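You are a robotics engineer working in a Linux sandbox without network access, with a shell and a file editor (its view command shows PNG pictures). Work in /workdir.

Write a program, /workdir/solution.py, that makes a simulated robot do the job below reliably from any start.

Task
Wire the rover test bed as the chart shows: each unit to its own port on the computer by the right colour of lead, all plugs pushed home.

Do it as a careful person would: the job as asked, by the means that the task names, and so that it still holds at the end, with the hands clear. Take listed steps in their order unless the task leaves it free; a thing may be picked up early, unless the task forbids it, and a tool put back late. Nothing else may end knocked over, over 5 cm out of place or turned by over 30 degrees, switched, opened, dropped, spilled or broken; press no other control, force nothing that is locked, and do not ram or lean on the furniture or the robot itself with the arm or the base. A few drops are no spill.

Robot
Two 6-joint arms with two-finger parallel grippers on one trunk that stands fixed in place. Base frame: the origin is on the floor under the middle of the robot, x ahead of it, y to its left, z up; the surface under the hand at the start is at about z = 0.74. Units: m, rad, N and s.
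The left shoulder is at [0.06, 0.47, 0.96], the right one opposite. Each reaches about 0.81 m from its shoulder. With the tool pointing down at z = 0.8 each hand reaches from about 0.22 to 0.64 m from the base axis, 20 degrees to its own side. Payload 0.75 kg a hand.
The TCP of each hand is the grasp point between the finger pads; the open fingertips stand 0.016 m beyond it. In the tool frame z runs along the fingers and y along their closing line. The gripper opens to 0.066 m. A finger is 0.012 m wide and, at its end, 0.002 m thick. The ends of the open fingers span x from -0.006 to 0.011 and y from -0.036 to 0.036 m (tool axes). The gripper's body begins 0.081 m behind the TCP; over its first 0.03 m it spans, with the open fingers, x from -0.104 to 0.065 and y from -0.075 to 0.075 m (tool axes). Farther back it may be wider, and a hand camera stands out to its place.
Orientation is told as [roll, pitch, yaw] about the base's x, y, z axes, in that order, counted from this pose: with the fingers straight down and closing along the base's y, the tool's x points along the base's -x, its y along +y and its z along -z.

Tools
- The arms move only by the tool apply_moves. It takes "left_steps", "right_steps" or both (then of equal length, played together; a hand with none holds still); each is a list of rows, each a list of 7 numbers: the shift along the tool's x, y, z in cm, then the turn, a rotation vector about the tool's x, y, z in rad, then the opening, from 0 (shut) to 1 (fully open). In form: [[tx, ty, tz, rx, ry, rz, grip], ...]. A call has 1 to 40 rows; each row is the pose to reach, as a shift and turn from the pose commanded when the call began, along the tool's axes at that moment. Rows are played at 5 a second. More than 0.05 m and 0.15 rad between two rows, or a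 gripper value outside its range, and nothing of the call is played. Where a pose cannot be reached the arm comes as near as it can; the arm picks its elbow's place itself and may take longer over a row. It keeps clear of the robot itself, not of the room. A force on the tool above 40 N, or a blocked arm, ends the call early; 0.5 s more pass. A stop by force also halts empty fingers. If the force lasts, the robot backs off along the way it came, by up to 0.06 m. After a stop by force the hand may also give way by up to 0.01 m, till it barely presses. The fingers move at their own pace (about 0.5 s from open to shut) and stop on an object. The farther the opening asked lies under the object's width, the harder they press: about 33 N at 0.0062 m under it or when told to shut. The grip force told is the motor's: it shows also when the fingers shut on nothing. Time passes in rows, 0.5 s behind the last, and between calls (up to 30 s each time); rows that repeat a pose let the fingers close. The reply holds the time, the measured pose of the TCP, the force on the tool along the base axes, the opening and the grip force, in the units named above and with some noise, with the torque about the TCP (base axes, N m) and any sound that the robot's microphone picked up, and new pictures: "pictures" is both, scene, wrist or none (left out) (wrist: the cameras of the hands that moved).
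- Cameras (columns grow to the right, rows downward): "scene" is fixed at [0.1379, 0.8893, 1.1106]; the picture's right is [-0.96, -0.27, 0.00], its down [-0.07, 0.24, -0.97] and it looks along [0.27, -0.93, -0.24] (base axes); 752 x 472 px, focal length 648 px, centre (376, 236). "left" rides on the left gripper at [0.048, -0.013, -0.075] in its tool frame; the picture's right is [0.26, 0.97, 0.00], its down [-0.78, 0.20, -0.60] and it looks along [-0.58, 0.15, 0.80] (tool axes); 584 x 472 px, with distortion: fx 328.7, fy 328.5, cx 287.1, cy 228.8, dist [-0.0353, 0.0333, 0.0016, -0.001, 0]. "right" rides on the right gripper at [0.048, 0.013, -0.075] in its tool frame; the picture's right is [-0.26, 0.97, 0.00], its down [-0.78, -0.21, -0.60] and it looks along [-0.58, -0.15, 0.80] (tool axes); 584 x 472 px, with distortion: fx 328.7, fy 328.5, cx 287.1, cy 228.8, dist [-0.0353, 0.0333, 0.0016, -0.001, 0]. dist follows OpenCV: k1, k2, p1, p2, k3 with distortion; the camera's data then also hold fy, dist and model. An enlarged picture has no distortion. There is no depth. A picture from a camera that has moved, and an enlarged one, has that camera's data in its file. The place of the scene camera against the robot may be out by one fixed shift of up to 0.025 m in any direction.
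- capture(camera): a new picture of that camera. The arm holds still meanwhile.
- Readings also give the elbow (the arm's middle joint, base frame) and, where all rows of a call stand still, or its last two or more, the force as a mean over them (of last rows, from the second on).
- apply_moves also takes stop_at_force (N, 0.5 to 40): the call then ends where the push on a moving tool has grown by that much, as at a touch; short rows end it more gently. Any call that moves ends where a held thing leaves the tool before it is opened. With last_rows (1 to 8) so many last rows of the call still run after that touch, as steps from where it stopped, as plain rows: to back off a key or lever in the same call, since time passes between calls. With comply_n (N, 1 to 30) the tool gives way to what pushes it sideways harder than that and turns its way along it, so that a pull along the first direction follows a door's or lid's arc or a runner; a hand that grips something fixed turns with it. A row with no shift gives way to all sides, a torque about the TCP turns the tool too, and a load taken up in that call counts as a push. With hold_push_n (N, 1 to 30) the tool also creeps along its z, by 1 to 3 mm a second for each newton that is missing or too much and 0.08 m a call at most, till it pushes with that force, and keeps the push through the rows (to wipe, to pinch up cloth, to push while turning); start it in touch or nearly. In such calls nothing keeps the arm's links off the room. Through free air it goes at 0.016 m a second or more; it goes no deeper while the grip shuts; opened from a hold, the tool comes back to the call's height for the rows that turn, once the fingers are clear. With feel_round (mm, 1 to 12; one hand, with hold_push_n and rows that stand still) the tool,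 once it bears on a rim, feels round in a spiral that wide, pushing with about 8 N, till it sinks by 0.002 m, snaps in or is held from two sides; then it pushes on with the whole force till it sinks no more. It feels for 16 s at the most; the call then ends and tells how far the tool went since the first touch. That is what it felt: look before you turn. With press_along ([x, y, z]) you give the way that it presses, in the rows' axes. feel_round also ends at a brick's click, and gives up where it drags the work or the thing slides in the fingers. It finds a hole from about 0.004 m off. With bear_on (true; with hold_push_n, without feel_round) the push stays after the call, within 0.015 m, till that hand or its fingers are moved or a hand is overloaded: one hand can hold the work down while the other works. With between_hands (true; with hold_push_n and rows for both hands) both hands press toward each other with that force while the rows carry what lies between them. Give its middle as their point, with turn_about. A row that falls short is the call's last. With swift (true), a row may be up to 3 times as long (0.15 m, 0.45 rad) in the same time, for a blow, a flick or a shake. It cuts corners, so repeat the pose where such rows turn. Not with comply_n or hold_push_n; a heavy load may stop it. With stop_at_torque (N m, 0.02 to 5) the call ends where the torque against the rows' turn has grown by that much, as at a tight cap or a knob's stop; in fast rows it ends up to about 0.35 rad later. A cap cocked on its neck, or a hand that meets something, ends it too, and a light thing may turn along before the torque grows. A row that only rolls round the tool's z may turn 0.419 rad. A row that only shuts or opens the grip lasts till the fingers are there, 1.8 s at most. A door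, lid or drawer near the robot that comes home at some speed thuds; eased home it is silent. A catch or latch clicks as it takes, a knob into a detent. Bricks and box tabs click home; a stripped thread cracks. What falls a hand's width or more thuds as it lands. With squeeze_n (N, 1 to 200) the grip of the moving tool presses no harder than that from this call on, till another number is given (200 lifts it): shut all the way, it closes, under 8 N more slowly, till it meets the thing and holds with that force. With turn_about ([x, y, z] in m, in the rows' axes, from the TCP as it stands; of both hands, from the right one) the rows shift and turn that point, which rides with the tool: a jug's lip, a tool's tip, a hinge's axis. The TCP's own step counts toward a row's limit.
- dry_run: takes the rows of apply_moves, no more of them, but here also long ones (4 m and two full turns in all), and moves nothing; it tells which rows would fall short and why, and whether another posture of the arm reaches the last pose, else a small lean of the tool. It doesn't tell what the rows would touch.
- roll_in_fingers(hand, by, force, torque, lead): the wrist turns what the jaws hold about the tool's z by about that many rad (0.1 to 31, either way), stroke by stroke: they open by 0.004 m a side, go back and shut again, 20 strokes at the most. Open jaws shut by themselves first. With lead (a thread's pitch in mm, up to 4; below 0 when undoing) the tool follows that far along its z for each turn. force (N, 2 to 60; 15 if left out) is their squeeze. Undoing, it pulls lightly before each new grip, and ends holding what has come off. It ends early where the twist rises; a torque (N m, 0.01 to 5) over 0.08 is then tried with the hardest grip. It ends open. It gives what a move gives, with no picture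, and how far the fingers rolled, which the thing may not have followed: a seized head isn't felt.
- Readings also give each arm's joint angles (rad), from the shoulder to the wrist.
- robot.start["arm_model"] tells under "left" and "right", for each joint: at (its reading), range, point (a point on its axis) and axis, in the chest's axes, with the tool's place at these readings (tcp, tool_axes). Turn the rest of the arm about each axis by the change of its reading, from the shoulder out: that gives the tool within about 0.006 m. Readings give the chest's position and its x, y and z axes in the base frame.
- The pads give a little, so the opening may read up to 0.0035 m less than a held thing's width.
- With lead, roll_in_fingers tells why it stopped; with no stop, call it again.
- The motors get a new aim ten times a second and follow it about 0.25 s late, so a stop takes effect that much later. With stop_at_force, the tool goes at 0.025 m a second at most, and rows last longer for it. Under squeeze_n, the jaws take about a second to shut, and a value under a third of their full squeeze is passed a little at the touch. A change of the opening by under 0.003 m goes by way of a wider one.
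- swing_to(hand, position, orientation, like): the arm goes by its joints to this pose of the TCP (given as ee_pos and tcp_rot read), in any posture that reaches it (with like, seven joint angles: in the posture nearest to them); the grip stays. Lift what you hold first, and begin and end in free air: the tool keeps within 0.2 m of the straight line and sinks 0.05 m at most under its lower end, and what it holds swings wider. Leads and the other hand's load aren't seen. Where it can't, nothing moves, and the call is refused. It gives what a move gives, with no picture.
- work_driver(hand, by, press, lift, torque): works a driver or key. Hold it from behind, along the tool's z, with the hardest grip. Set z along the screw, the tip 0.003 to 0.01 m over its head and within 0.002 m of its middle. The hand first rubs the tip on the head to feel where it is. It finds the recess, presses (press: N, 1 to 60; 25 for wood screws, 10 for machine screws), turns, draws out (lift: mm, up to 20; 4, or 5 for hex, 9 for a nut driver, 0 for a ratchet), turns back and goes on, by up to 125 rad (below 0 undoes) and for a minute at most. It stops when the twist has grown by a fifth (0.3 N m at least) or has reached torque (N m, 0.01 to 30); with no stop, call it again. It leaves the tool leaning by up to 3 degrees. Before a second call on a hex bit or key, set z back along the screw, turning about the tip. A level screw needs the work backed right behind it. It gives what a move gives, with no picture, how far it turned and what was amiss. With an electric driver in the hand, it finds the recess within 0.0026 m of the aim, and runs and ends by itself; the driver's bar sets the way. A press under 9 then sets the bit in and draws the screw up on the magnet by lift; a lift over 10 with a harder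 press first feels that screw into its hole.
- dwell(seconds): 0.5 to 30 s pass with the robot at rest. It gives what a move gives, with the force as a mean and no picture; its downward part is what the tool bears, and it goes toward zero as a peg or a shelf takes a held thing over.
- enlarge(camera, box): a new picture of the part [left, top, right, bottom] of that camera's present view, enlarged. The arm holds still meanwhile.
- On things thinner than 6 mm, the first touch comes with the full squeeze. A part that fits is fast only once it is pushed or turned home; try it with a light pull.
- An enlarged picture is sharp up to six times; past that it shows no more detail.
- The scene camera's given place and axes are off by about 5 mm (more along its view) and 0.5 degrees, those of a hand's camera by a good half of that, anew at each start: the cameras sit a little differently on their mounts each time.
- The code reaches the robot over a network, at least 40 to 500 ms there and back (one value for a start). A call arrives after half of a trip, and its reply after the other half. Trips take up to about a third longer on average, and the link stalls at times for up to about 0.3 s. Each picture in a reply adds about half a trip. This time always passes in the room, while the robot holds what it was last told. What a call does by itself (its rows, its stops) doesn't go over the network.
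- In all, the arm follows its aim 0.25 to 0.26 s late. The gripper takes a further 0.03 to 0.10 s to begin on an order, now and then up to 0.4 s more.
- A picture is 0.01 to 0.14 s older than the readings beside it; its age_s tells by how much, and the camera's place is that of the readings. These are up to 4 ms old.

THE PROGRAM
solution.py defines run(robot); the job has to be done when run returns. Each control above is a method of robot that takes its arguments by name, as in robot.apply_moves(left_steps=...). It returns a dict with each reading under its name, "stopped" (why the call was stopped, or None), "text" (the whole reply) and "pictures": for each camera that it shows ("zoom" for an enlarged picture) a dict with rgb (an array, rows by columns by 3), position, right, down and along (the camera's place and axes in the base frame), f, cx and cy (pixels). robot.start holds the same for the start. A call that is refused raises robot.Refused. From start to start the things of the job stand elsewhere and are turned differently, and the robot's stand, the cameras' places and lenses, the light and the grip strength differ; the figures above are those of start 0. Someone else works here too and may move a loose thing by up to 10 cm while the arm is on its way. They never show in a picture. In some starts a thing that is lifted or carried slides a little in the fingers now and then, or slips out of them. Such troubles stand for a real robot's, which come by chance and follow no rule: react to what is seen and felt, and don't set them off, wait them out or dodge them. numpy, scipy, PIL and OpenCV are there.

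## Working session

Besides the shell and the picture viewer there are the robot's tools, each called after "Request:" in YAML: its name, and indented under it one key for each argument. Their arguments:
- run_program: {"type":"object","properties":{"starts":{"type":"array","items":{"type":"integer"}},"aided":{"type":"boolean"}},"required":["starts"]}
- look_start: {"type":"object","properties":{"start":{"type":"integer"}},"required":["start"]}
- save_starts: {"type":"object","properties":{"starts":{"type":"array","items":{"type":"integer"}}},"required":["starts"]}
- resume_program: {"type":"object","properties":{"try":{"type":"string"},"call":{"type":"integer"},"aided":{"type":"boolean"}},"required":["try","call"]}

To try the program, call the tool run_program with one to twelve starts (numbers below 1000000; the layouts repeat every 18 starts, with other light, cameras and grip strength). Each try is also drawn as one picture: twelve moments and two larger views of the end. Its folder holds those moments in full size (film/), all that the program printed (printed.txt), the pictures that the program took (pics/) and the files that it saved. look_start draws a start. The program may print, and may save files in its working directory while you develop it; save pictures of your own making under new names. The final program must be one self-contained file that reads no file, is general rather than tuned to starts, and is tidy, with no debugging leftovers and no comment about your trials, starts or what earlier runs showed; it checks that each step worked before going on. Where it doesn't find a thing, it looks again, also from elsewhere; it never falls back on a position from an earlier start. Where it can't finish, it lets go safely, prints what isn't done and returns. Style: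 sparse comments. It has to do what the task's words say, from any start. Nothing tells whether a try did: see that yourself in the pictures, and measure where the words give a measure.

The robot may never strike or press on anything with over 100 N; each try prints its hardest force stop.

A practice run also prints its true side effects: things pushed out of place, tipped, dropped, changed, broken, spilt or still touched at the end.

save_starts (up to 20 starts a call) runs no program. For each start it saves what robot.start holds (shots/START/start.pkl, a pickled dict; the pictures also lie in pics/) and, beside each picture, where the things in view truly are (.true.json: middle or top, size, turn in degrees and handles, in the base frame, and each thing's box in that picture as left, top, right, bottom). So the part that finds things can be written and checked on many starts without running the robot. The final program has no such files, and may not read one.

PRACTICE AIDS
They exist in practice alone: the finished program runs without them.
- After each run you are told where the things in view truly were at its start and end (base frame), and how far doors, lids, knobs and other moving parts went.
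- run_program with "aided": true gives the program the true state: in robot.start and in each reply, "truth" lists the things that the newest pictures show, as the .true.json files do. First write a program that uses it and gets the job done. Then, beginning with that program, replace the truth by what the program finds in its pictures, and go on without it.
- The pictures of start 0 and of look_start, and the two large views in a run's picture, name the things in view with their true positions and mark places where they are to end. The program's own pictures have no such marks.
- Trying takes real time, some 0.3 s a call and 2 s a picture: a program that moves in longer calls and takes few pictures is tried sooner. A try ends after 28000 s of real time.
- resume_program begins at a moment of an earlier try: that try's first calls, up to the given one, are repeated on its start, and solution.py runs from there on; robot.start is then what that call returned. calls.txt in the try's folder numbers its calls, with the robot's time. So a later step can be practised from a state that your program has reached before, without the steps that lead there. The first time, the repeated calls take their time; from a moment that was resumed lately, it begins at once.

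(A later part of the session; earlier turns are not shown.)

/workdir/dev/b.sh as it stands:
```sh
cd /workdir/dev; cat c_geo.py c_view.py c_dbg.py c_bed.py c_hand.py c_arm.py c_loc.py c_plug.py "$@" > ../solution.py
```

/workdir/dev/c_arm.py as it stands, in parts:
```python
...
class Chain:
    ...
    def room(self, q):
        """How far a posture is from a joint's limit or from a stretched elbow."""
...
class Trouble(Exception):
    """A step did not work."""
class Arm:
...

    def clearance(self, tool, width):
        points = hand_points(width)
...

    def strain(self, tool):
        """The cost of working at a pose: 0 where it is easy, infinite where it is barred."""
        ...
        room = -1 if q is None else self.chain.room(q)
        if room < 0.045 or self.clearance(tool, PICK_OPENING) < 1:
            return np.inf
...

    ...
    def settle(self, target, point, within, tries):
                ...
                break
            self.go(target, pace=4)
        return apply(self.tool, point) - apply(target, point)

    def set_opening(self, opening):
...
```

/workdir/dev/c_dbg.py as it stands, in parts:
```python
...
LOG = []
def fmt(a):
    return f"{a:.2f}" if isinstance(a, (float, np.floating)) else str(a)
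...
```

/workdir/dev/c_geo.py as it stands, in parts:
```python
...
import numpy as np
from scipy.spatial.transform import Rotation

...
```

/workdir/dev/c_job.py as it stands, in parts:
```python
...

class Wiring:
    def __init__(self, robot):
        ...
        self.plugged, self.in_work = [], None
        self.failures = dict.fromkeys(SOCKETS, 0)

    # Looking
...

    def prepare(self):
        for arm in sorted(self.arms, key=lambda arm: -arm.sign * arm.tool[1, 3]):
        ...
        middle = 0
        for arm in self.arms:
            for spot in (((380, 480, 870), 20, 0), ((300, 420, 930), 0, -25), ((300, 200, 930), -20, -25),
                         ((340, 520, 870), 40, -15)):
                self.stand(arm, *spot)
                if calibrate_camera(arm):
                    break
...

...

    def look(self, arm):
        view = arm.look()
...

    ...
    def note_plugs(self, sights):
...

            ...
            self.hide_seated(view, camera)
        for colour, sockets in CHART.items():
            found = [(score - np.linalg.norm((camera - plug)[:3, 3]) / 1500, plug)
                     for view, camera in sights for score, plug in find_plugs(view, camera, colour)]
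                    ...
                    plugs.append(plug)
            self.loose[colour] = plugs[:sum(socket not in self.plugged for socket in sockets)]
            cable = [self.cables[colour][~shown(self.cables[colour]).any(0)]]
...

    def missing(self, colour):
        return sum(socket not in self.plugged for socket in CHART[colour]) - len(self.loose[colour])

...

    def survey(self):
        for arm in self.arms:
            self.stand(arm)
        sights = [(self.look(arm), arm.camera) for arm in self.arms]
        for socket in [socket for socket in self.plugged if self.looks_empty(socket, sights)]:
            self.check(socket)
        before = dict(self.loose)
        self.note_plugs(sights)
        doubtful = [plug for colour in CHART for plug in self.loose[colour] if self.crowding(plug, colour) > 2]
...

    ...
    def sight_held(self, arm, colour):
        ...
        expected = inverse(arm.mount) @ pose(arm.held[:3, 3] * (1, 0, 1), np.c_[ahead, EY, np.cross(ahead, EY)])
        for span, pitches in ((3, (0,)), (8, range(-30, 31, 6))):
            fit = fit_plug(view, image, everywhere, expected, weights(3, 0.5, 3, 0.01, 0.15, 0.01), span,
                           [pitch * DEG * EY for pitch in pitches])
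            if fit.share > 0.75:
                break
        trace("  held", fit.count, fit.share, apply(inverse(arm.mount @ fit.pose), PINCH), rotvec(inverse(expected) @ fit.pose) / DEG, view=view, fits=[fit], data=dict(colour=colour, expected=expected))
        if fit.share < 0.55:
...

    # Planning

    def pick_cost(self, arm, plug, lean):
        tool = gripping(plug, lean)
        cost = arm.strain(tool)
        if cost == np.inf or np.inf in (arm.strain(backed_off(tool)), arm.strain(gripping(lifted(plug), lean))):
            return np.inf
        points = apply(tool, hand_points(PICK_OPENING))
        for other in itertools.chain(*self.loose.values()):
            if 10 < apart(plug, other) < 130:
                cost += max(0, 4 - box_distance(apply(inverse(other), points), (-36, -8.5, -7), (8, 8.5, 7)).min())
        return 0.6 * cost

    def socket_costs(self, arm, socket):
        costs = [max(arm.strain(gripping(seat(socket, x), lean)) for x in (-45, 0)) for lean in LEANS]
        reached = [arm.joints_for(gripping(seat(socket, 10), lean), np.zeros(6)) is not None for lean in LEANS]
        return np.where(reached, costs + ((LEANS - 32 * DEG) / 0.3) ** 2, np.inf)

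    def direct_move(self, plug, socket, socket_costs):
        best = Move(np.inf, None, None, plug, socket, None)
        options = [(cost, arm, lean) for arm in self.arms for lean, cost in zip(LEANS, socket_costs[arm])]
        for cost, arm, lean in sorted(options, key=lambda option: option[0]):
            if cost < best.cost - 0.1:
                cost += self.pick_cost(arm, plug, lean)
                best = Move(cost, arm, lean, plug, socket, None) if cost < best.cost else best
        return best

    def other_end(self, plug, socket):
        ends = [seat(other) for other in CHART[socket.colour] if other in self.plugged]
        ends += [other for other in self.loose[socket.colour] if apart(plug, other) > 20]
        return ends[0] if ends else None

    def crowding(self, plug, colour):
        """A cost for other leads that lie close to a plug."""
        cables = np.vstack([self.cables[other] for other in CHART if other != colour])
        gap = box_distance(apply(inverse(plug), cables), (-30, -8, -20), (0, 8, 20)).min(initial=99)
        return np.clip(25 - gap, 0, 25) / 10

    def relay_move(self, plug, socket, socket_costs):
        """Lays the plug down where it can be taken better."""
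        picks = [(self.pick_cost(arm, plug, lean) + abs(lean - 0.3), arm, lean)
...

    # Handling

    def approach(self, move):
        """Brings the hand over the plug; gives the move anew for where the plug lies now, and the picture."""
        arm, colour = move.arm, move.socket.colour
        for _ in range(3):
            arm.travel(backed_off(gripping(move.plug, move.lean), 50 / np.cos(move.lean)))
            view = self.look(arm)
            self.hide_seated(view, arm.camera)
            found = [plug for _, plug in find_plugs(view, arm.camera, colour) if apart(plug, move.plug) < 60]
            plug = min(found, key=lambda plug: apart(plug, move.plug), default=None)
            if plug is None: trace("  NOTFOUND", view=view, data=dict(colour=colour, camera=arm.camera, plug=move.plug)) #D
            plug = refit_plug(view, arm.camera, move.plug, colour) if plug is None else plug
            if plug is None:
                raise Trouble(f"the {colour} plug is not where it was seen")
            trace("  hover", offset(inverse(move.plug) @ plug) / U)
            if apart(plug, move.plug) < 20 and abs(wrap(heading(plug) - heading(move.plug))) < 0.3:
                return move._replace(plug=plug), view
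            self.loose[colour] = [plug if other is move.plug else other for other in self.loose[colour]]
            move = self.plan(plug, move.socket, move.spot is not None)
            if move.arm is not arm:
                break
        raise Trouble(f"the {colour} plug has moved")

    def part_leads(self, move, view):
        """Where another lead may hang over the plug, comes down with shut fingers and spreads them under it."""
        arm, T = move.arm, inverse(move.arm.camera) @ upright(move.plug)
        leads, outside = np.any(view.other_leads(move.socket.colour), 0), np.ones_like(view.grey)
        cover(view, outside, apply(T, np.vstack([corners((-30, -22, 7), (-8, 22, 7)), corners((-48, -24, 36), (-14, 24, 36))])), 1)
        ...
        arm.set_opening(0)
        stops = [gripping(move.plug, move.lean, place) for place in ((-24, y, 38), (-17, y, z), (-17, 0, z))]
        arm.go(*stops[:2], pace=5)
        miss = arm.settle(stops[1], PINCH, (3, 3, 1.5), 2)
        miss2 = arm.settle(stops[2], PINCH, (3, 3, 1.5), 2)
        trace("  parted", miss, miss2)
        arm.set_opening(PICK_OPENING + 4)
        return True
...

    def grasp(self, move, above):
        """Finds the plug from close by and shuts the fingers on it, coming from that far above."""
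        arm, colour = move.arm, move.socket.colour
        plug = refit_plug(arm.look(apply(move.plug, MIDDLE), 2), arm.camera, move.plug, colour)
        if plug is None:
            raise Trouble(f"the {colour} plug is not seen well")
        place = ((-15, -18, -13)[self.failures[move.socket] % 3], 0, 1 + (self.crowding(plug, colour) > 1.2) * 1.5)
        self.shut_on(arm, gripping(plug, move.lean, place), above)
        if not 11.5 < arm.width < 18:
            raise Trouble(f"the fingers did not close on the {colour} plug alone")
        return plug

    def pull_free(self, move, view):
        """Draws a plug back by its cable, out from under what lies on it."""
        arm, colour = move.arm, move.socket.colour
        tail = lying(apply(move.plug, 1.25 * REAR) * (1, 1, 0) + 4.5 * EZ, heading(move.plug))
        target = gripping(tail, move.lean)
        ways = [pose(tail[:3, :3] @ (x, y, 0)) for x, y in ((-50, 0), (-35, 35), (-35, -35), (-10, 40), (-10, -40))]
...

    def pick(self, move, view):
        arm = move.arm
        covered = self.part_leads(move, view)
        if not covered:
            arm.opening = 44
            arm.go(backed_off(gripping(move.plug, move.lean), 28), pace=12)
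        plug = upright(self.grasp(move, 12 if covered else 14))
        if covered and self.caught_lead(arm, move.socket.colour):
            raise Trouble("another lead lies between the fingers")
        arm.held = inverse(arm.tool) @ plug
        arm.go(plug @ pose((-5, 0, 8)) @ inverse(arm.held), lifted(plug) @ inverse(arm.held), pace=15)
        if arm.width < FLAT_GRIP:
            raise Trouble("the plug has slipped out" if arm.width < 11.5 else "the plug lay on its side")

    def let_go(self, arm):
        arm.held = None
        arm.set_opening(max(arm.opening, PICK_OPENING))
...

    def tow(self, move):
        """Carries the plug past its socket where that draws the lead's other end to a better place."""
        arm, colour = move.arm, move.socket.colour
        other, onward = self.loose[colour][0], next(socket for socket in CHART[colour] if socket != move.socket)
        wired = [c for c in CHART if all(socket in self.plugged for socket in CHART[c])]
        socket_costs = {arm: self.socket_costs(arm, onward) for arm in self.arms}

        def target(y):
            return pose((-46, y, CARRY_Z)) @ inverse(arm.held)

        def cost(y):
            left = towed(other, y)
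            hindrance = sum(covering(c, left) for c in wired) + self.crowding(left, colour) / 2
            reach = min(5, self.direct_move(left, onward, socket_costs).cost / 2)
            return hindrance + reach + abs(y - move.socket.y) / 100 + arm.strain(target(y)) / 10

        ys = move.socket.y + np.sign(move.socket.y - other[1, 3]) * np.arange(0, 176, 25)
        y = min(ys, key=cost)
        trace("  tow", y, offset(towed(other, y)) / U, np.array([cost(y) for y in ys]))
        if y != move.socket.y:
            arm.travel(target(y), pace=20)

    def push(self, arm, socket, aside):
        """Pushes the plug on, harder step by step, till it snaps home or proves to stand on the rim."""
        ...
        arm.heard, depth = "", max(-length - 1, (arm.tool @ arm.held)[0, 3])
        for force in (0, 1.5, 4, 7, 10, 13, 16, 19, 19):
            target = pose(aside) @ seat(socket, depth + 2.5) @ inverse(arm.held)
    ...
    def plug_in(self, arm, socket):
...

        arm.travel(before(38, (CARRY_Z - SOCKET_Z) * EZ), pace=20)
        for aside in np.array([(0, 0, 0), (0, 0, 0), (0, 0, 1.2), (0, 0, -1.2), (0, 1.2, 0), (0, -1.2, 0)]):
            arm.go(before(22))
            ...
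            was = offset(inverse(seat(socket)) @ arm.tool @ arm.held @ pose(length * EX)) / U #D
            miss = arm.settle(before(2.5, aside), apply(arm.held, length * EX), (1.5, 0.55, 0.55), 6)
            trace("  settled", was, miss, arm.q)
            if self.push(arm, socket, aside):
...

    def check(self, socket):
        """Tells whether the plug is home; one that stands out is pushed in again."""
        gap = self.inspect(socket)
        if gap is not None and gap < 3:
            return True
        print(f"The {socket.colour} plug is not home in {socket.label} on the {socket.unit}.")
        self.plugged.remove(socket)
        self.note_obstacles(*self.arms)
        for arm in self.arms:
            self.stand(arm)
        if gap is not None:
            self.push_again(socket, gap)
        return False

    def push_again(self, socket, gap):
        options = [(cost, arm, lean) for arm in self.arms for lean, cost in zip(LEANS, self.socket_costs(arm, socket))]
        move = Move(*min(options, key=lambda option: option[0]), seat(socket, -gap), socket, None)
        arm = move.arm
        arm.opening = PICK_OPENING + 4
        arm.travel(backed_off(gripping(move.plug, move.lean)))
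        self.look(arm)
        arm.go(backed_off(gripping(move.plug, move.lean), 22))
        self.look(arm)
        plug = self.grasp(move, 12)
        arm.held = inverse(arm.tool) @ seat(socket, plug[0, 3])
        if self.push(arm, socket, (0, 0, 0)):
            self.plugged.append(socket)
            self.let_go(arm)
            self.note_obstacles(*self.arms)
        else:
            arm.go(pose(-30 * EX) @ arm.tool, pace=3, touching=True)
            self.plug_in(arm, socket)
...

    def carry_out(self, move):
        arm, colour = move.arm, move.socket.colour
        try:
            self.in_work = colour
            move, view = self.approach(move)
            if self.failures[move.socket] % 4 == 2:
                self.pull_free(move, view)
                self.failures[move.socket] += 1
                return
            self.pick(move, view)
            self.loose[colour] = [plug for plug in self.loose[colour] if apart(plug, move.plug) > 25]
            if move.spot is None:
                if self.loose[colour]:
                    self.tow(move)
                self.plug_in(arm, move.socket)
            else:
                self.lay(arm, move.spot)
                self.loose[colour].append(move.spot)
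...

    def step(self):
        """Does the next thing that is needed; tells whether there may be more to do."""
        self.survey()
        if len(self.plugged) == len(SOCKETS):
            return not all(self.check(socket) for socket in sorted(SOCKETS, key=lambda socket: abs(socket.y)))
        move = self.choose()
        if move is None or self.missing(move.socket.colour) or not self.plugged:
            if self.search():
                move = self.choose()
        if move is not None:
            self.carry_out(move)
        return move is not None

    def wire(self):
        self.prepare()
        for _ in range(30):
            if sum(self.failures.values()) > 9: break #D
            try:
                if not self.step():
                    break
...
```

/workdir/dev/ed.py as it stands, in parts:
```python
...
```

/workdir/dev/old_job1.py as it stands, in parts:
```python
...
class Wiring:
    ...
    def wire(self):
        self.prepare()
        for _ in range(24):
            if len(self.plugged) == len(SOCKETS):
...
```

```bash
cd /workdir/dev; cat > c_lead.py <<'EOF'
LEAD_LENGTH, TOW_LENGTH, CARRY_Z = 355.0, 265.0, 66.0


def seat(socket, x=0.0):
    return pose((x, socket.y, SOCKET_Z))


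def side_of(colour):
    return np.sign(sum(socket.y for socket in CHART[colour]))


def squared(plug, twist=0.0):
    """The plug's pose once level fingers, turned against it by twist, have shut on it."""
    left = unit(np.cross(EZ, plug[:3, 0]))
    return turned(pose(plug[:3, 3], np.c_[plug[:3, 0], left, np.cross(plug[:3, 0], left)]), twist * EZ)


def gripping(plug, lean, place=(-15, 0, 1)):
    return plug @ hand_pose(place, 0, lean)


def opening_for(twist):
    return PICK_OPENING + 26 * abs(twist)


def backed_off(tool, distance=55):
    return tool @ pose(-distance * EZ)


def lifted(plug):
    return pose((CARRY_Z - plug[2, 3]) * EZ) @ plug @ pose(-15 * EX)


def beneath(plug, socket):
    """Whether a plug in the socket would bar the hand from a loose one."""
    x, y, _ = apply(plug, MIDDLE)
    return x > -72 and abs(y - socket.y) < 45


def depth_in_loop(plug, colour):
    """How far a loose plug lies inside the loop that a lead makes once it is wired."""
    left, right = (apply(seat(socket), REAR)[:2] for socket in CHART[colour])
    reach, t = np.sqrt((LEAD_LENGTH ** 2 - (left - right)[1] ** 2) / 5), np.linspace(0, 1, 30)[:, None]
    loop = left + (3 - 2 * t) * t * t * (right - left) - 4 * t * (1 - t) * (reach, 0)
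    loop = np.vstack([left + (200, 0), loop, right + (200, 0)]).astype(np.float32)
    return cv2.pointPolygonTest(loop, apply(plug, MIDDLE)[:2].tolist(), True)


def trapped(plug, colour, wired):
    """Whether the plug would have to be lifted through a wired lead's loop and carried to the other side."""
    return any(side_of(other) != side_of(colour) and depth_in_loop(plug, other) > -12 for other in wired)


def cover_cost(plug, colour, wired):
    """A cost for a loose plug that lies under wired leads or inside their loops."""
    depths = {other: depth_in_loop(plug, other) for other in wired if other != colour}
    return sum((depth > -12) + np.clip(3 - abs(depth) / 14, 0, 2) + 10 * trapped(plug, colour, [other])
               for other, depth in depths.items())


def towed(plug, point, length):
    """Where a plug comes to lie when its cable, held that far behind it, is carried to a point."""
    way = (point - apply(plug, REAR)) * (1, 1, 0)
    drag = max(0, np.linalg.norm(way) - length)
    turn = 0.8 * wrap(np.arctan2(-way[1], -way[0]) - heading(plug)) * (1 - np.exp(-drag / 30))
    return pose(apply(plug, REAR) + drag * unit(way), (heading(plug) + turn) * EZ) @ pose(-REAR)


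def resting_yaw(middle, other, socket):
    """The way that its springy cable turns the plug for a socket when it is laid at that place."""
    x, y, _ = middle - apply(other, MIDDLE)
    splay = np.interp(np.hypot(x, y), (0, 130, 245, 300, 380), (-25, 0, 21, 40, 90))
    return wrap(np.arctan2(y, x) + (splay - 90) * DEG * (1 if socket == CHART[socket.colour][0] else -1))


def along_cable(points, plug):
    """Follows the cable from a plug; gives a pose on it for every 10 mm."""
    tree, place, yaw, poses = KDTree(points[:, :2]), apply(plug, REAR)[:2], heading(plug), []
    turns = np.arange(-30, 31, 5) * DEG
    while len(poses) < 22:
        ways = -np.c_[np.cos(yaw + turns), np.sin(yaw + turns)]
        gaps = tree.query(place + ways[:, None] * np.arange(6, 31, 6)[:, None], 4)[0]
        misses = gaps.mean(2).clip(None, 10).mean(1) + np.abs(turns) / 2
        if misses.min() > 9.5:
            break
        place, yaw = place + 10 * ways[misses.argmin()], yaw + turns[misses.argmin()]
        poses.append(lying((*place, 4), yaw))
    return poses


EOF
sed -i 's/c_plug.py "\$@"/c_plug.py c_lead.py "$@"/' b.sh
python3 - <<'EOF'
from ed import F
with F('c_geo.py') as f:
    f.rep("from scipy.spatial.transform","from scipy.spatial import KDTree\nfrom scipy.spatial.transform")
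    f.swap('between','', '')
with F('c_arm.py') as f:
    f.swap('clearance','''
    def clearance(self, tool, width, held=None):
        points = hand_points(width)
        if held is not None:
            points = np.vstack([points, apply(held, corners((-28, -8, -7), (8, 8, 7)))])
        points = apply(tool, points)
        gaps = [box_distance(apply(self.bed, points), *self.STAND).min()]
        if self.obstacles:
            gaps.append(box_distance(points[:, None], *np.swapaxes(self.obstacles, 0, 1)).min())
        return min(gaps)
''')
    f.rep("def strain(self, tool):","def strain(self, tool, width=PICK_OPENING):")
    f.rep("self.clearance(tool, PICK_OPENING) < 1","self.clearance(tool, width) < 1")
    f.swap('travel','''
    def travel(self, target, pace=32.0, lifts=(0, 25, 60, 120)):
        """Goes to a pose by the first of these ways that keeps clear of the bed."""
        ends, load = (self.tool, target), (max(self.width, self.opening), self.held)
        wanted = min(10, *(self.clearance(T, *load) - 1 for T in ends))
        for lift in lifts:
            stops = [pose((-0.4 * lift, 0, lift)) @ T for T in ends if lift and T[2, 3] < 200]
            path = self.route([T for T in stops if self.joints_for(T, self.q) is not None] + [target], pace)
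            if all(self.chain.room(q) > 0.01 and self.clearance(self.tool_at(q), *load) >= wanted for q in path):
                return self.follow(path)
        raise Trouble("there is no clear way")
''')
with F('c_job.py') as f:
    i=f.s.index('class Wiring:')
    f.s='''Move = namedtuple("Move", "cost arm lean twist plug socket spot by_cable", defaults=[np.inf] + [None] * 7)
LEANS = np.arange(24, 46, 3) * DEG
RELAY_LEANS = np.arange(-18, 46, 6) * DEG
TWISTS = np.array([0, 20, -20, 40, -40]) * DEG
FLAT_GRIP = 14.5  # a narrower grip holds a plug that is on its side


'''+f.s[i:]
    f.rep("        self.failures = dict.fromkeys(SOCKETS, 0)\n","        self.failures, self.draws, self.pushes = (dict.fromkeys(SOCKETS, 0) for _ in range(3))\n        self.relays = {socket: [] for socket in SOCKETS}\n")
    f.rep('''    def look(self, arm):''','''    def free_sockets(self, colour):
        return [socket for socket in CHART[colour] if socket not in self.plugged]

    def wired(self):
        return [colour for colour in CHART if not self.free_sockets(colour)]

    def look(self, arm):''')
    f.rep("for colour, sockets in CHART.items():\n            found","for colour in CHART:\n            found")
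    f.rep("plugs[:sum(socket not in self.plugged for socket in sockets)]","plugs[:len(self.free_sockets(colour))]")
    f.rep("return sum(socket not in self.plugged for socket in CHART[colour]) - len(self.loose[colour])","return len(self.free_sockets(colour)) - len(self.loose[colour])")
    f.rep('''        for span, pitches in ((3, (0,)), (8, range(-30, 31, 6))):
            fit = fit_plug(view, image, everywhere, expected, weights(3, 0.5, 3, 0.01, 0.15, 0.01), span,
                           [pitch * DEG * EY for pitch in pitches])
            if fit.share > 0.75:
                break
''','''        fits, stiffness = [], weights(3, 0.5, 3, 0.01, 0.15, 0.01)
        for span, pitch in ((3, 0), (8, 0), (8, 9), (8, -9), (8, 18), (8, -18), (8, 27), (8, -27)):
            fits.append(fit_plug(view, image, everywhere, expected, stiffness, span, [pitch * DEG * EY]))
            if fits[-1].share > 0.75:
                break
        fit = max(fits, key=lambda fit: fit.share)
''')
    a=f.s.index("    # Planning");b=f.s.index("    # Handling")
    f.s=f.s[:a]+'''    # Planning

    def grip_cost(self, arm, plug, lean, twist=0.0):
        held, opening = squared(plug, twist), opening_for(twist)
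        tool = gripping(held, lean)
        cost = arm.strain(tool, opening)
        if cost == np.inf or np.inf in (arm.strain(backed_off(tool)), arm.strain(gripping(lifted(held), lean))):
            return np.inf
        points = apply(tool, hand_points(opening))
        for other in itertools.chain(*self.loose.values()):
            if 10 < apart(plug, other) < 130:
                cost += max(0, 4 - box_distance(apply(inverse(other), points), (-36, -8.5, -7), (8, 8.5, 7)).min())
        return 0.6 * cost

    def best_grip(self, arm, plug, lean):
        """The cost of taking a plug, and the twist of the fingers that goes with it."""
        best = np.inf, 0.0
        for twist in TWISTS:
            if 5 * abs(twist) < best[0]:
                best = min(best, (5 * abs(twist) + self.grip_cost(arm, plug, lean, twist), twist))
        return best

    def socket_grips(self, socket):
        """The cost, arm and lean of each way to reach a socket, the best first."""
        grips = []
        for arm, lean in itertools.product(self.arms, LEANS):
            cost = max(arm.strain(gripping(seat(socket, x), lean)) for x in (-45, 0))
            if cost < np.inf and arm.joints_for(gripping(seat(socket, 10), lean), np.zeros(6)) is not None:
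                grips.append((cost + ((lean - 32 * DEG) / 0.3) ** 2, arm, lean))
        return sorted(grips, key=lambda grip: grip[0])

    def direct_move(self, plug, socket, grips):
        best = Move()
        for cost, arm, lean in grips:
            if cost < best.cost - 0.1:
                extra, twist = self.best_grip(arm, plug, lean)
                best = Move(cost + extra, arm, lean, twist, plug, socket) if cost + extra < best.cost else best
        return best

    def other_end(self, plug, colour):
        ends = [seat(socket) for socket in CHART[colour] if socket in self.plugged]
        ends += [other for other in self.loose[colour] if apart(plug, other) > 20]
        return ends[0] if ends else None

    def crowding(self, plug, colour):
        """A cost for other leads that lie close to a plug."""
        cables = np.vstack([self.cables[other] for other in CHART if other != colour])
        gap = box_distance(apply(inverse(plug), cables), (-30, -8, -20), (0, 8, 20)).min(initial=99)
        return np.clip(25 - gap, 0, 25) / 10

    def relay_spots(self, plug, socket):
        """Places to lay a plug down, each with a cost, the best first."""
        colour, spots = socket.colour, []
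        other, loops = self.other_end(plug, colour), self.wired() + [self.in_work.colour]
        for middle in np.array(list(itertools.product((-75, -100, -130, -165, -200), range(-330, 331, 30), [7]))):
            spot = lying(middle, 0 if other is None else resting_yaw(middle, other, socket))
            cost = (apart(spot, plug) + apart(spot, seat(socket))) / 200 + heading(spot) ** 2
            cost += self.crowding(spot, colour) + cover_cost(spot, colour, loops)
            cost += sum(4 * (apart(spot, tried) < 45) for tried in self.relays[socket])
            if other is not None:
                cost += max(0, apart(spot, other) - 290) / 15 + max(0, 80 - apart(spot, other)) / 10
            spots.append((cost, spot))
        return sorted(spots, key=lambda item: item[0])[:60]

    def relay_move(self, plug, socket, grips):
        """Lays the plug down where it can be taken better."""
        picks = [(cost + abs(lean - 0.3), arm, lean, twist) for arm, lean in itertools.product(self.arms, RELAY_LEANS)
                 for cost, twist in [self.best_grip(arm, plug, lean)] if cost < np.inf]
        picks.sort(key=lambda pick: pick[0])
        best = Move()
        for cost, spot in self.relay_spots(plug, socket):
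            onward = None
            for pick, arm, lean, twist in picks:
                if cost + pick + (onward or 0) > best.cost - 0.3:
                    break
                laying, turn = self.best_grip(arm, spot, lean)
                if laying < np.inf and onward is None:
                    onward = max(self.direct_move(squared(spot, yaw), socket, grips).cost for yaw in (-0.2, 0.2))
                    onward = min(onward, 15 + abs(apply(arm.bed, spot[:3, 3])[1]) / 20)
                total = cost + pick + laying / 2 + (onward or 0)
                if total < best.cost:
                    best = Move(total, arm, lean, twist, plug, socket, squared(spot, turn))
        return best

    def cable_move(self, plug, socket, grips):
        """Draws the plug along the table by its cable, to where it can be taken."""
        colour, wired, options = socket.colour, self.wired(), []
        anchors = [apply(seat(other), REAR) for other in CHART[colour] if other in self.plugged]
        for length, hold in zip(range(20, 999, 20), along_cable(self.cables[colour], plug)[1::2]):
            holding = cover_cost(hold, colour, wired) + 3 * self.crowding(hold, colour) + length / 100
            for turn, pull in itertools.product(np.arange(-80, 81, 40) * DEG, (50, 90, 130, 170)):
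                point = apply(turned(hold, turn * EZ), MIDDLE - pull * EX)
                left = towed(plug, point, 0.9 * length)
                cost = holding + pull / 100 + cover_cost(left, colour, wired) + self.crowding(left, colour)
                cost += cover_cost(lying(point, 0), colour, wired) + 20 * (apart(left, plug) < 30)
                if all(np.linalg.norm(point - anchor) < 0.85 * (LEAD_LENGTH - length) for anchor in anchors):
                    options.append((cost, hold, lying(point, heading(hold) + turn / 3), left))
        best = Move()
        for cost, hold, end, left in sorted(options, key=lambda option: option[0])[:80]:
            for arm, lean, twist in itertools.product(self.arms, (0.2, 0, -0.2), (0, np.pi)):
                total = cost
                for T in (hold, end):
                    total += self.grip_cost(arm, squared(T, twist), lean) if total < best.cost - 0.3 else np.inf
                if total < best.cost:
                    total += min(5, self.direct_move(left, socket, grips).cost / 2)
                    best = Move(total, arm, lean, twist, hold, socket, end, True) if total < best.cost else best
        return best

    def taken_in_place(self, colour):
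        """The loose plugs of a lead but for a far one, which its other end will draw along."""
        plugs = sorted(self.loose[colour], key=lambda plug: -plug[1, 3] * side_of(colour))
        return plugs[:1] + [plug for plug in plugs[1:] if plug[1, 3] * side_of(colour) > 0]

    def hindrance(self, first, later):
        """A cost for wiring one lead before another."""
        left, right = CHART[first]
        cost = sum(cover_cost(plug, later, [first]) + 3 * (beneath(plug, left) or beneath(plug, right))
                   for plug in self.taken_in_place(later))
        if left.y - right.y > 0.5 * LEAD_LENGTH:  # a wide arc sweeps its half of the table
            cost += sum(2.5 * (plug[1, 3] * side_of(first) > 0) for plug in self.loose[later])
        return cost

    def lead_costs(self):
        """For each lead, how much the leads will hinder each other at best if it is wired next."""
        colours = [colour for colour in CHART if self.free_sockets(colour)]
        cover = {pair: self.hindrance(*pair) for pair in itertools.permutations(colours, 2)}
        costs = dict.fromkeys(colours, np.inf)
        for order in itertools.permutations(colours):
            cost = sum(cover[pair] for pair in itertools.combinations(order, 2))
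            costs[order[0]] = min(costs[order[0]], cost + 12 * len(self.free_sockets(order[0])))
        return costs

    def order_cost(self, plug, socket):
        """A cost for earlier failures and for what this move would do to the lead's other end."""
        other = self.other_end(plug, socket.colour)
        cost = 2 * self.failures[socket] - 3 * (socket == self.in_work) + 8 * trapped(plug, socket.colour, self.wired())
        if other is None or len(self.loose[socket.colour]) == 1:
            return cost + 30 * (other is None)
        side = np.sign((plug - other)[:3, 3] @ np.cross(EZ, plug[:3, 0] + other[:3, 0] + 0.7 * EX))
        crossed = (side > 0) != (socket == CHART[socket.colour][0])
        passing = np.clip(80 - side * (socket.y - other[1, 3]), 0, 100) / 20
        left = towed(other, (-85, socket.y, 0), TOW_LENGTH)
        return cost + 16 * crossed + passing + apart(left, other) / 200 + 4 * beneath(left, socket)

    def in_the_way(self, plug, own, socket):
        """Whether a plug meant for its own socket has to be laid aside before another socket is wired."""
        if len(self.relays[own]) > 2 or not any(plug is other for other in self.taken_in_place(own.colour)):
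            return False
        return beneath(plug, socket) or trapped(plug, own.colour, [socket.colour])

    def plan(self, plug, socket, aside=False):
        grips, move = self.socket_grips(socket), Move()
        stuck = trapped(plug, socket.colour, self.wired()) and self.draws[socket] < 3
        if stuck or self.failures[socket] >= 2 * self.draws[socket] + 2:
            move = self.cable_move(plug, socket, grips)
        if not move.arm and not aside:
            move = self.direct_move(plug, socket, grips)
        if grips and not move.by_cable and move.cost > grips[0][0] + 6 + 3 * len(self.relays[socket]):
            move = min(move, self.relay_move(plug, socket, grips), key=lambda move: move.cost)
        if not move.arm:
            move = self.cable_move(plug, socket, grips)
        if move.arm: trace("plan", socket.colour, socket.y, move.arm.side, move.cost, "lean", round(move.lean / DEG), "twist", round(move.twist / DEG), brief(move.plug), None if move.spot is None else brief(move.spot), "CABLE" if move.by_cable else "", "ASIDE" if aside else "") #D
        else: trace("NOPLAN", socket.colour, socket.y) #D
        return move

    def choose(self):
        lead_costs = self.lead_costs()
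        pairs = [(plug, socket) for colour in CHART for socket in self.free_sockets(colour) for plug in self.loose[colour]]
        pairs.sort(key=lambda pair: lead_costs[pair[1].colour] + self.order_cost(*pair))
        trace("order", {c: round(float(v), 1) for c, v in lead_costs.items()}, *[f"{s.colour[0]}{p[1,3]:.0f}>{s.y}:{self.order_cost(p, s):.1f}" for p, s in pairs[:4]])
        for plug, socket in pairs:
            self.in_work = socket
            asides = (self.plan(*pair, aside=True) for pair in pairs if pair[0] is not plug and self.in_the_way(*pair, socket))
            move = next((move for move in asides if move.arm), None) or self.plan(plug, socket)
            if move.arm:
                return move
        return None

'''+f.s[b:]
    f.swap('approach','''
    def approach(self, move):
        """Brings the hand over the plug; gives the move anew for where the plug lies now, and the picture."""
        arm, colour = move.arm, move.socket.colour
        for _ in range(3):
            arm.travel(backed_off(gripping(squared(move.plug, move.twist), move.lean), 50 / np.cos(move.lean)))
            view = self.look(arm)
            self.hide_seated(view, arm.camera)
            found = [plug for _, plug in find_plugs(view, arm.camera, colour) if apart(plug, move.plug) < 60]
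            plug = min(found, key=lambda plug: apart(plug, move.plug), default=None)
            if plug is None: trace("  NOTFOUND", view=view, data=dict(colour=colour, camera=arm.camera, plug=move.plug)) #D
            plug = refit_plug(view, arm.camera, move.plug, colour) if plug is None else plug
            if plug is None:
                raise Trouble(f"the {colour} plug is not where it was seen")
            trace("  hover", offset(inverse(move.plug) @ plug) / U)
            self.loose[colour] = [plug if other is move.plug else other for other in self.loose[colour]]
            still = apart(plug, move.plug) < 20 and abs(wrap(heading(plug) - heading(move.plug))) < 0.3
            if still and self.grip_cost(arm, plug, move.lean, move.twist) < np.inf:
                return move._replace(plug=plug), view
            move = self.plan(plug, move.socket, move.spot is not None)
            if move.arm is not arm or move.by_cable:
                break
        raise Trouble(f"the {colour} plug does not lie as it was seen")
''')
    f.rep("arm, T = move.arm, inverse(move.arm.camera) @ upright(move.plug)\n","arm, plug = move.arm, squared(move.plug, move.twist)\n        T = inverse(arm.camera) @ plug\n")
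    f.rep("stops = [gripping(move.plug, move.lean, place)","stops = [gripping(plug, move.lean, place)")
    f.rep('''        miss = arm.settle(stops[1], PINCH, (3, 3, 1.5), 2)
        miss2 = arm.settle(stops[2], PINCH, (3, 3, 1.5), 2)
        trace("  parted", miss, miss2)
        arm.set_opening(PICK_OPENING + 4)''','''        for stop in stops[1:]:
            arm.settle(stop, PINCH, (3, 3, 1.5), 2)
        arm.set_opening(opening_for(move.twist) + 4)''')
    f.swap('shut_on','''
    def shut_on(self, arm, target, above, opening=PICK_OPENING):
        arm.opening = opening
        arm.go(backed_off(target, above), target, pace=4)
        arm.settle(target, PINCH, (1.5, 1.5, 1), 3)
        miss = apply(arm.tool, PINCH) - apply(target, PINCH) #D
        arm.set_opening(0)
        trace("  grip", miss, arm.width, arm.force)
''')
    f.swap('grasp','''
    def grasp(self, move, above):
        """Finds the plug from close by and shuts the fingers on it, coming from that far above."""
        arm, colour, opening = move.arm, move.socket.colour, opening_for(move.twist)
        plug = refit_plug(arm.look(apply(move.plug, MIDDLE), 2), arm.camera, move.plug, colour)
        if plug is None:
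            raise Trouble(f"the {colour} plug is not seen well")
        place = ((-15, -18, -13)[self.failures[move.socket] % 3], 0, 1 + (self.crowding(plug, colour) > 1.2) * 1.5)
        roll = wrap(4 * np.arctan2(plug[2, 1], plug[2, 2])) / 4
        held = turned(squared(plug, move.twist), np.sign(roll) * np.clip(abs(roll) - 0.15, 0, 0.5) * EX)
        if arm.strain(gripping(held, move.lean, np.add(place, 3 * EZ)), opening) == np.inf:
            held = squared(plug, move.twist)
        self.shut_on(arm, gripping(held, move.lean, place), above, opening)
        if not 11.5 < arm.width < 18:
            raise Trouble(f"the fingers did not close on the {colour} plug alone")
        arm.held = inverse(arm.tool) @ held
''')
    f.swap('pull_free','''
    def draw(self, move):
        """Takes the cable where it lies on the table and pulls it along."""
        arm, colour = move.arm, move.socket.colour
        hold, end = (squared(T, move.twist) for T in (move.plug, move.spot))
        arm.travel(backed_off(gripping(hold, move.lean)))
        x, y, _ = (apply(inverse(hold), cable_points(self.look(arm), arm.camera, colour)) - MIDDLE).T
        near = (np.abs(x) < 16) & (np.abs(y) < 20)
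        if near.sum() < 8:
            raise Trouble(f"the {colour} cable is not where it was seen")
        slope, aside = np.polyfit(x[near], y[near], 1)
        trace("  cable", near.sum(), slope, aside)
        hold = turned(hold @ pose(aside * EY), np.clip(slope, -0.3, 0.3) * EZ)
        self.shut_on(arm, gripping(hold, move.lean, MIDDLE - 1.5 * EZ), 18, 24)
        if not 1 < arm.width < 8:
            raise Trouble(f"the fingers did not close on the {colour} cable")
        arm.go(*[gripping(T, move.lean, MIDDLE + 5 * EZ) for T in (hold, end)], pace=8, touching=True)
        trace("  drawn", arm.width, arm.force)
        self.let_go(arm)
''')
    f.swap('pick','''
    def pick(self, move, view):
        arm = move.arm
        covered = self.part_leads(move, view)
        if not covered:
            arm.opening = max(44, opening_for(move.twist) + 4)
            arm.go(backed_off(gripping(squared(move.plug, move.twist), move.lean), 28), pace=12)
        self.grasp(move, 12 if covered else 14)
        if covered and self.caught_lead(arm, move.socket.colour):
            arm.held = None
            raise Trouble("another lead lies between the fingers")
        plug = arm.tool @ arm.held
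        arm.go(plug @ pose((-5, 0, 8)) @ inverse(arm.held), lifted(squared(plug)) @ inverse(arm.held), pace=15)
        if arm.width < FLAT_GRIP:
            raise Trouble("the plug has slipped out" if arm.width < 11.5 else "the plug lay on its side")
''')
    f.swap('tow','''
    def tow(self, move):
        """Carries the plug past its socket where that draws the lead's other end to a better place."""
        arm, colour = move.arm, move.socket.colour
        other, onward = self.loose[colour][0], next(socket for socket in CHART[colour] if socket != move.socket)
        grips = self.socket_grips(onward)

        def target(y):
            return pose((-46, y, CARRY_Z)) @ inverse(arm.held)

        def cost(y):
            left = towed(other, (-85, y, 0), TOW_LENGTH)
            hindrance = cover_cost(left, colour, self.wired()) + self.crowding(left, colour) / 2
            reach = min(5, self.direct_move(left, onward, grips).cost / 2)
            return hindrance + reach + abs(y - move.socket.y) / 100 + arm.strain(target(y)) / 10

        y = min(move.socket.y + np.sign(move.socket.y - other[1, 3]) * np.arange(0, 176, 25), key=cost)
        trace("  tow", y, brief(towed(other, (-85, y, 0), TOW_LENGTH)), cost(y))
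        if y != move.socket.y:
            arm.travel(target(y), pace=20)
''')
    f.rep('''    def push(self, arm, socket, aside):''','''    def push(self, arm, socket, aside=(0, 0, 0), forces=(0, 1.5, 4, 7, 10, 13, 16, 19, 19)):''')
    f.rep("for force in (0, 1.5, 4, 7, 10, 13, 16, 19, 19):","for force in forces:")
    f.rep('''        arm.travel(before(38, (CARRY_Z - SOCKET_Z) * EZ), pace=20)
''','''        last = len(self.free_sockets(colour)) == 1
        arm.travel(before(38, (CARRY_Z - SOCKET_Z) * EZ), 20, (35 if last else 0, 25, 0, 60, 120))
''')
    f.rep('''            miss = arm.settle(before(2.5, aside), apply(arm.held, length * EX), (1.5, 0.55, 0.55), 6)
            trace("  settled", was, miss, arm.q)''','''            arm.settle(before(2.5, aside), apply(arm.held, length * EX), (1.5, 0.55, 0.55), 6)
            trace("  settled", was, apply(inverse(seat(socket)) @ arm.tool @ arm.held, length * EX), arm.q)''')
    f.swap('check','''
    def check(self, socket):
        """Tells whether the plug is home; one that stands out is pushed in again."""
        gap = self.inspect(socket)
        if gap is not None and gap < 1.6 + 0.4 * self.pushes[socket]:
            return True
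        print(f"The {socket.colour} plug is not home in {socket.label} on the {socket.unit}.")
        self.plugged.remove(socket)
        self.note_obstacles(*self.arms)
        if gap is not None:
            self.pushes[socket] += 1
            try:
                self.push_again(socket, gap)
            finally:
                self.plugged.append(socket)
                self.note_obstacles(*self.arms)
        return False
''')
    f.swap('push_again','''
    def push_again(self, socket, gap):
        for arm in self.arms:
            self.stand(arm)
        move = self.direct_move(seat(socket, -gap), socket, self.socket_grips(socket))
        arm = move.arm
        if arm is None:
            raise Trouble(f"{socket.label} on the {socket.unit} is out of reach")
        arm.opening = PICK_OPENING + 4
        for distance in (55, 22):
            arm.travel(backed_off(gripping(move.plug, move.lean), distance), pace=distance / 2)
            self.look(arm)
        self.grasp(move._replace(twist=0.0), 12)
        arm.held = inverse(arm.tool) @ seat(socket, (arm.tool @ arm.held)[0, 3])
        self.push(arm, socket, forces=(0, 4, 7, 10) + (13, 16) * (gap > 4 or self.pushes[socket] > 1))
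        self.let_go(arm)
''')
    f.swap('carry_out','''
    def carry_out(self, move):
        arm, colour = move.arm, move.socket.colour
        if move.by_cable:
            self.draws[move.socket] += 1
            return self.draw(move)
        move, view = self.approach(move)
        self.pick(move, view)
        self.loose[colour] = [plug for plug in self.loose[colour] if plug is not move.plug]
        if move.spot is not None:
            self.relays[move.socket].append(move.spot)
            self.loose[colour].append(move.spot)
            return self.lay(arm, move.spot)
        if self.loose[colour]:
            self.tow(move)
        return self.plug_in(arm, move.socket)
''')
    f.swap('step','''
    def step(self):
        """Does the next thing that is needed; tells whether there may be more to do."""
        self.survey()
        if len(self.plugged) == len(SOCKETS):
            return not all(self.check(socket) for socket in sorted(SOCKETS, key=lambda socket: abs(socket.y)))
        move = self.choose()
        if move is None or self.missing(move.socket.colour) or not self.plugged:
            if self.search():
                move = self.choose()
        if move is None:
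            return False
        try:
            self.carry_out(move)
        except Trouble:
            self.failures[move.socket] += 1
            raise
        return True
''')
    f.rep('''        sights = [(self.look(arm), arm.camera) for arm in self.arms]
        for socket in [socket for socket in self.plugged if self.looks_empty(socket, sights)]:
            self.check(socket)
''','''        sights = [(self.look(arm), arm.camera) for arm in self.arms]
        for socket in [socket for socket in self.plugged if self.looks_empty(socket, sights)]:
            self.check(socket)
            self.stand_back()
''')
    f.rep('''    def survey(self):
        for arm in self.arms:
            self.stand(arm)
''','''    def survey(self):
        self.stand_back()
''')
    f.rep('''gap):
        for arm in self.arms:
            self.stand(arm)
''','''gap):
        self.stand_back()
''')
    f.rep('''    def prepare(self):''','''    def stand_back(self):
        for arm in self.arms:
            self.stand(arm)

    def prepare(self):''')
    f.swap('recover','''
    def put_down(self, arm):
        plug = arm.tool @ arm.held
        spots = [lying((min(plug[0, 3] - 14, x), plug[1, 3] + y * arm.sign, 7), heading(plug))
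                 for y in (0, 40, 80, -40, 120, -80) for x in (-95, -70, -120)]
        spots = [spot for spot in spots if arm.strain(pose(3 * EZ) @ spot @ inverse(arm.held)) < np.inf]
        if not spots:
            raise Trouble("there is no place to put the plug down")
        self.lay(arm, min(spots, key=lambda spot: cover_cost(spot, self.in_work.colour, self.wired())))

    def recover(self, arm):
        """Frees a hand that is down at the work, laying down what it holds if it can."""
        for attempt in range(4):
            try:
                arm.follow([arm.q], touching=True)
                if attempt < 2 and arm.held is not None and arm.width > 10:
                    return self.put_down(arm)
                return self.let_go(arm)
            except Trouble as trouble:
                print(f"While letting go, {trouble}.")
''')
    f.rep('''        for arm in self.arms:
            self.stand(arm)


def run''','''        self.stand_back()


def run''')
    f.rep("for _ in range(30):","for _ in range(24):")
with F('c_arm.py') as f:
    f.rep("            self.go(target, pace=4)\n        return apply(self.tool, point) - apply(target, point)\n","            self.go(target, pace=4)\n")
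with F('c_dbg.py') as f:
    f.rep("def fmt(a):","def brief(p):\n    return f'({p[0,3]:.0f},{p[1,3]:.0f},{heading(p)/DEG:.0f})'\ndef fmt(a):")
EOF
sh b.sh c_job.py; cd ..; python3 -c "import solution"; python3 -m pyflakes solution.py 2>/dev/null | head; cat dev/t3.py; python3 -c "
import pickle;d=pickle.load(open('dev/lay.pkl','rb'));print(type(d),d[0])"
```

```text
from base import *
sys.path.insert(0,'.')
from solution import *
LAY=pickle.load(open('dev/lay.pkl','rb'))
col=dict(red=(40,40,220),blue=(220,90,30),green=(40,160,40),yellow=(0,190,230))
ims=[]
for s in range(18):
    im=np.full((200,520,3),255,'u1')
    P=lambda p:np.c_[260-np.atleast_2d(p)[:,1]/2,25-np.atleast_2d(p)[:,0]/2].round().astype(np.int32)
    cv2.polylines(im,[P([(0,-364,0),(0,364,0)])],0,(0,0,0))
    bx,by=LAY[s][0][:2,3]
    cv2.polylines(im,[P([(182-bx,-500,0),(182-bx,500,0)])],0,(150,150,150))
    cv2.circle(im,tuple(P((200-bx,-by,0))[0].tolist()),3,(0,0,0),-1)
    for k in SOCKETS: cv2.circle(im,tuple(P((10,k.y,0))[0].tolist()),5,col[k.colour],-1)
    for c,(a,b) in LAY[s][1].items():
        for p in(a,b):cv2.fillConvexPoly(im,cv2.convexHull(P(apply(p,corners(*BODY)))),col[c])
        t=np.linspace(0,1,30)[:,None];c0,c1,c2,c3=apply(a,(-40,0,0)),apply(a,(-200,0,0)),apply(b,(-200,0,0)),apply(b,(-40,0,0))
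        cv2.polylines(im,[P((1-t)**3*c0+3*t*(1-t)**2*c1+3*t*t*(1-t)*c2+t**3*c3)],0,col[c],2)
    cv2.putText(im,f'{s} bed {bx:.0f},{by:.0f}',(2,12),0,.4,(0,0,0));im[-1]=im[:,-1]=0
    ims.append(im)
mont(ims,'view/m.png',3,1)
for lean in (12,15,18,21,24,30,45):
  out=[]
  for k in SOCKETS:
    pts=apply(gripping(seat(k),lean*DEG),hand_points(16));D=box_distance(pts[:,None],*np.swapaxes([PLATE]+CASES+FITTINGS,0,1))
    out.append(f'{D[:,:6].min():.0f}/{D[:,6:].min():.0f}')
  print(lean,*out)
<class 'dict'> (array([[  1.        ,   0.        ,   0.        , 494.52733279],
       [  0.        ,   1.        ,   0.        ,  84.40996164],
       [  0.        ,   0.        ,   1.        , 740.        ],
       [  0.        ,   0.        ,   0.        ,   1.        ]]), {'red': [array([[ 9.78147601e-01,  2.07911691e-01,  0.00000000e+00,
        -5.28769712e+01],
       [-2.07911691e-01,  9.78147601e-01,  0.00000000e+00,
         2.22263451e+02],
       [ 0.00000000e+00,  0.00000000e+00,  1.00000000e+00,
         7.00000000e+00],
       [ 0.00000000e+00,  0.00000000e+00,  0.00000000e+00,
         1.00000000e+00]]), array([[  0.9781476 ,   0.20791169,   0.        , -79.87697118],
       [ -0.20791169,   0.9781476 ,   0.        ,  95.26345131],
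       [  0.        ,   0.        ,   1.        ,   7.        ],
       [  0.        ,   0.        ,   0.        ,   1.        ]])], 'blue': [array([[   0.98480775,   -0.17364818,    0.        , -135.77040874],
       [   0.17364818,    0.98480775,    0.        ,  -22.6315908 ],
       [   0.        ,    0.        ,    1.        ,    7.        ],
       [   0.        ,    0.        ,    0.        ,    1.        ]]), array([[   0.98162718,   -0.190809  ,    0.        , -111.82129785],
       [   0.190809  ,    0.98162718,    0.        , -150.35701772],
       [   0.        ,    0.        ,    1.        ,    7.        ],
       [   0.        ,    0.        ,    0.        ,    1.        ]])], 'green': [array([[   0.99254615,    0.12186934,    0.        ,  -47.64659436],
       [  -0.12186934,    0.99254615,    0.        , -114.35987114],
       [   0.        ,    0.        ,    1.        ,    7.        ],
       [   0.        ,    0.        ,    0.        ,    1.        ]]), array([[ 9.92546152e-01,  1.21869343e-01,  0.00000000e+00,
        -6.26465944e+01],
       [-1.21869343e-01,  9.92546152e-01,  0.00000000e+00,
        -2.43359871e+02],
       [ 0.00000000e+00,  0.00000000e+00,  1.00000000e+00,
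         7.00000000e+00],
       [ 0.00000000e+00,  0.00000000e+00,  0.00000000e+00,
         1.00000000e+00]])], 'yellow': [array([[ 9.98629535e-01, -5.23359562e-02,  0.00000000e+00,
        -1.20549260e+02],
       [ 5.23359562e-02,  9.98629535e-01,  0.00000000e+00,
         5.84274137e+01],
       [ 0.00000000e+00,  0.00000000e+00,  1.00000000e+00,
         7.00000000e+00],
       [ 0.00000000e+00,  0.00000000e+00,  0.00000000e+00,
         1.00000000e+00]]), array([[ 9.98629535e-01, -5.23359562e-02,  0.00000000e+00,
        -1.14549260e+02],
       [ 5.23359562e-02,  9.98629535e-01,  0.00000000e+00,
        -7.15725863e+01],
       [ 0.00000000e+00,  0.00000000e+00,  1.00000000e+00,
         7.00000000e+00],
       [ 0.00000000e+00,  0.00000000e+00,  0.00000000e+00,
         1.00000000e+00]])]})
```

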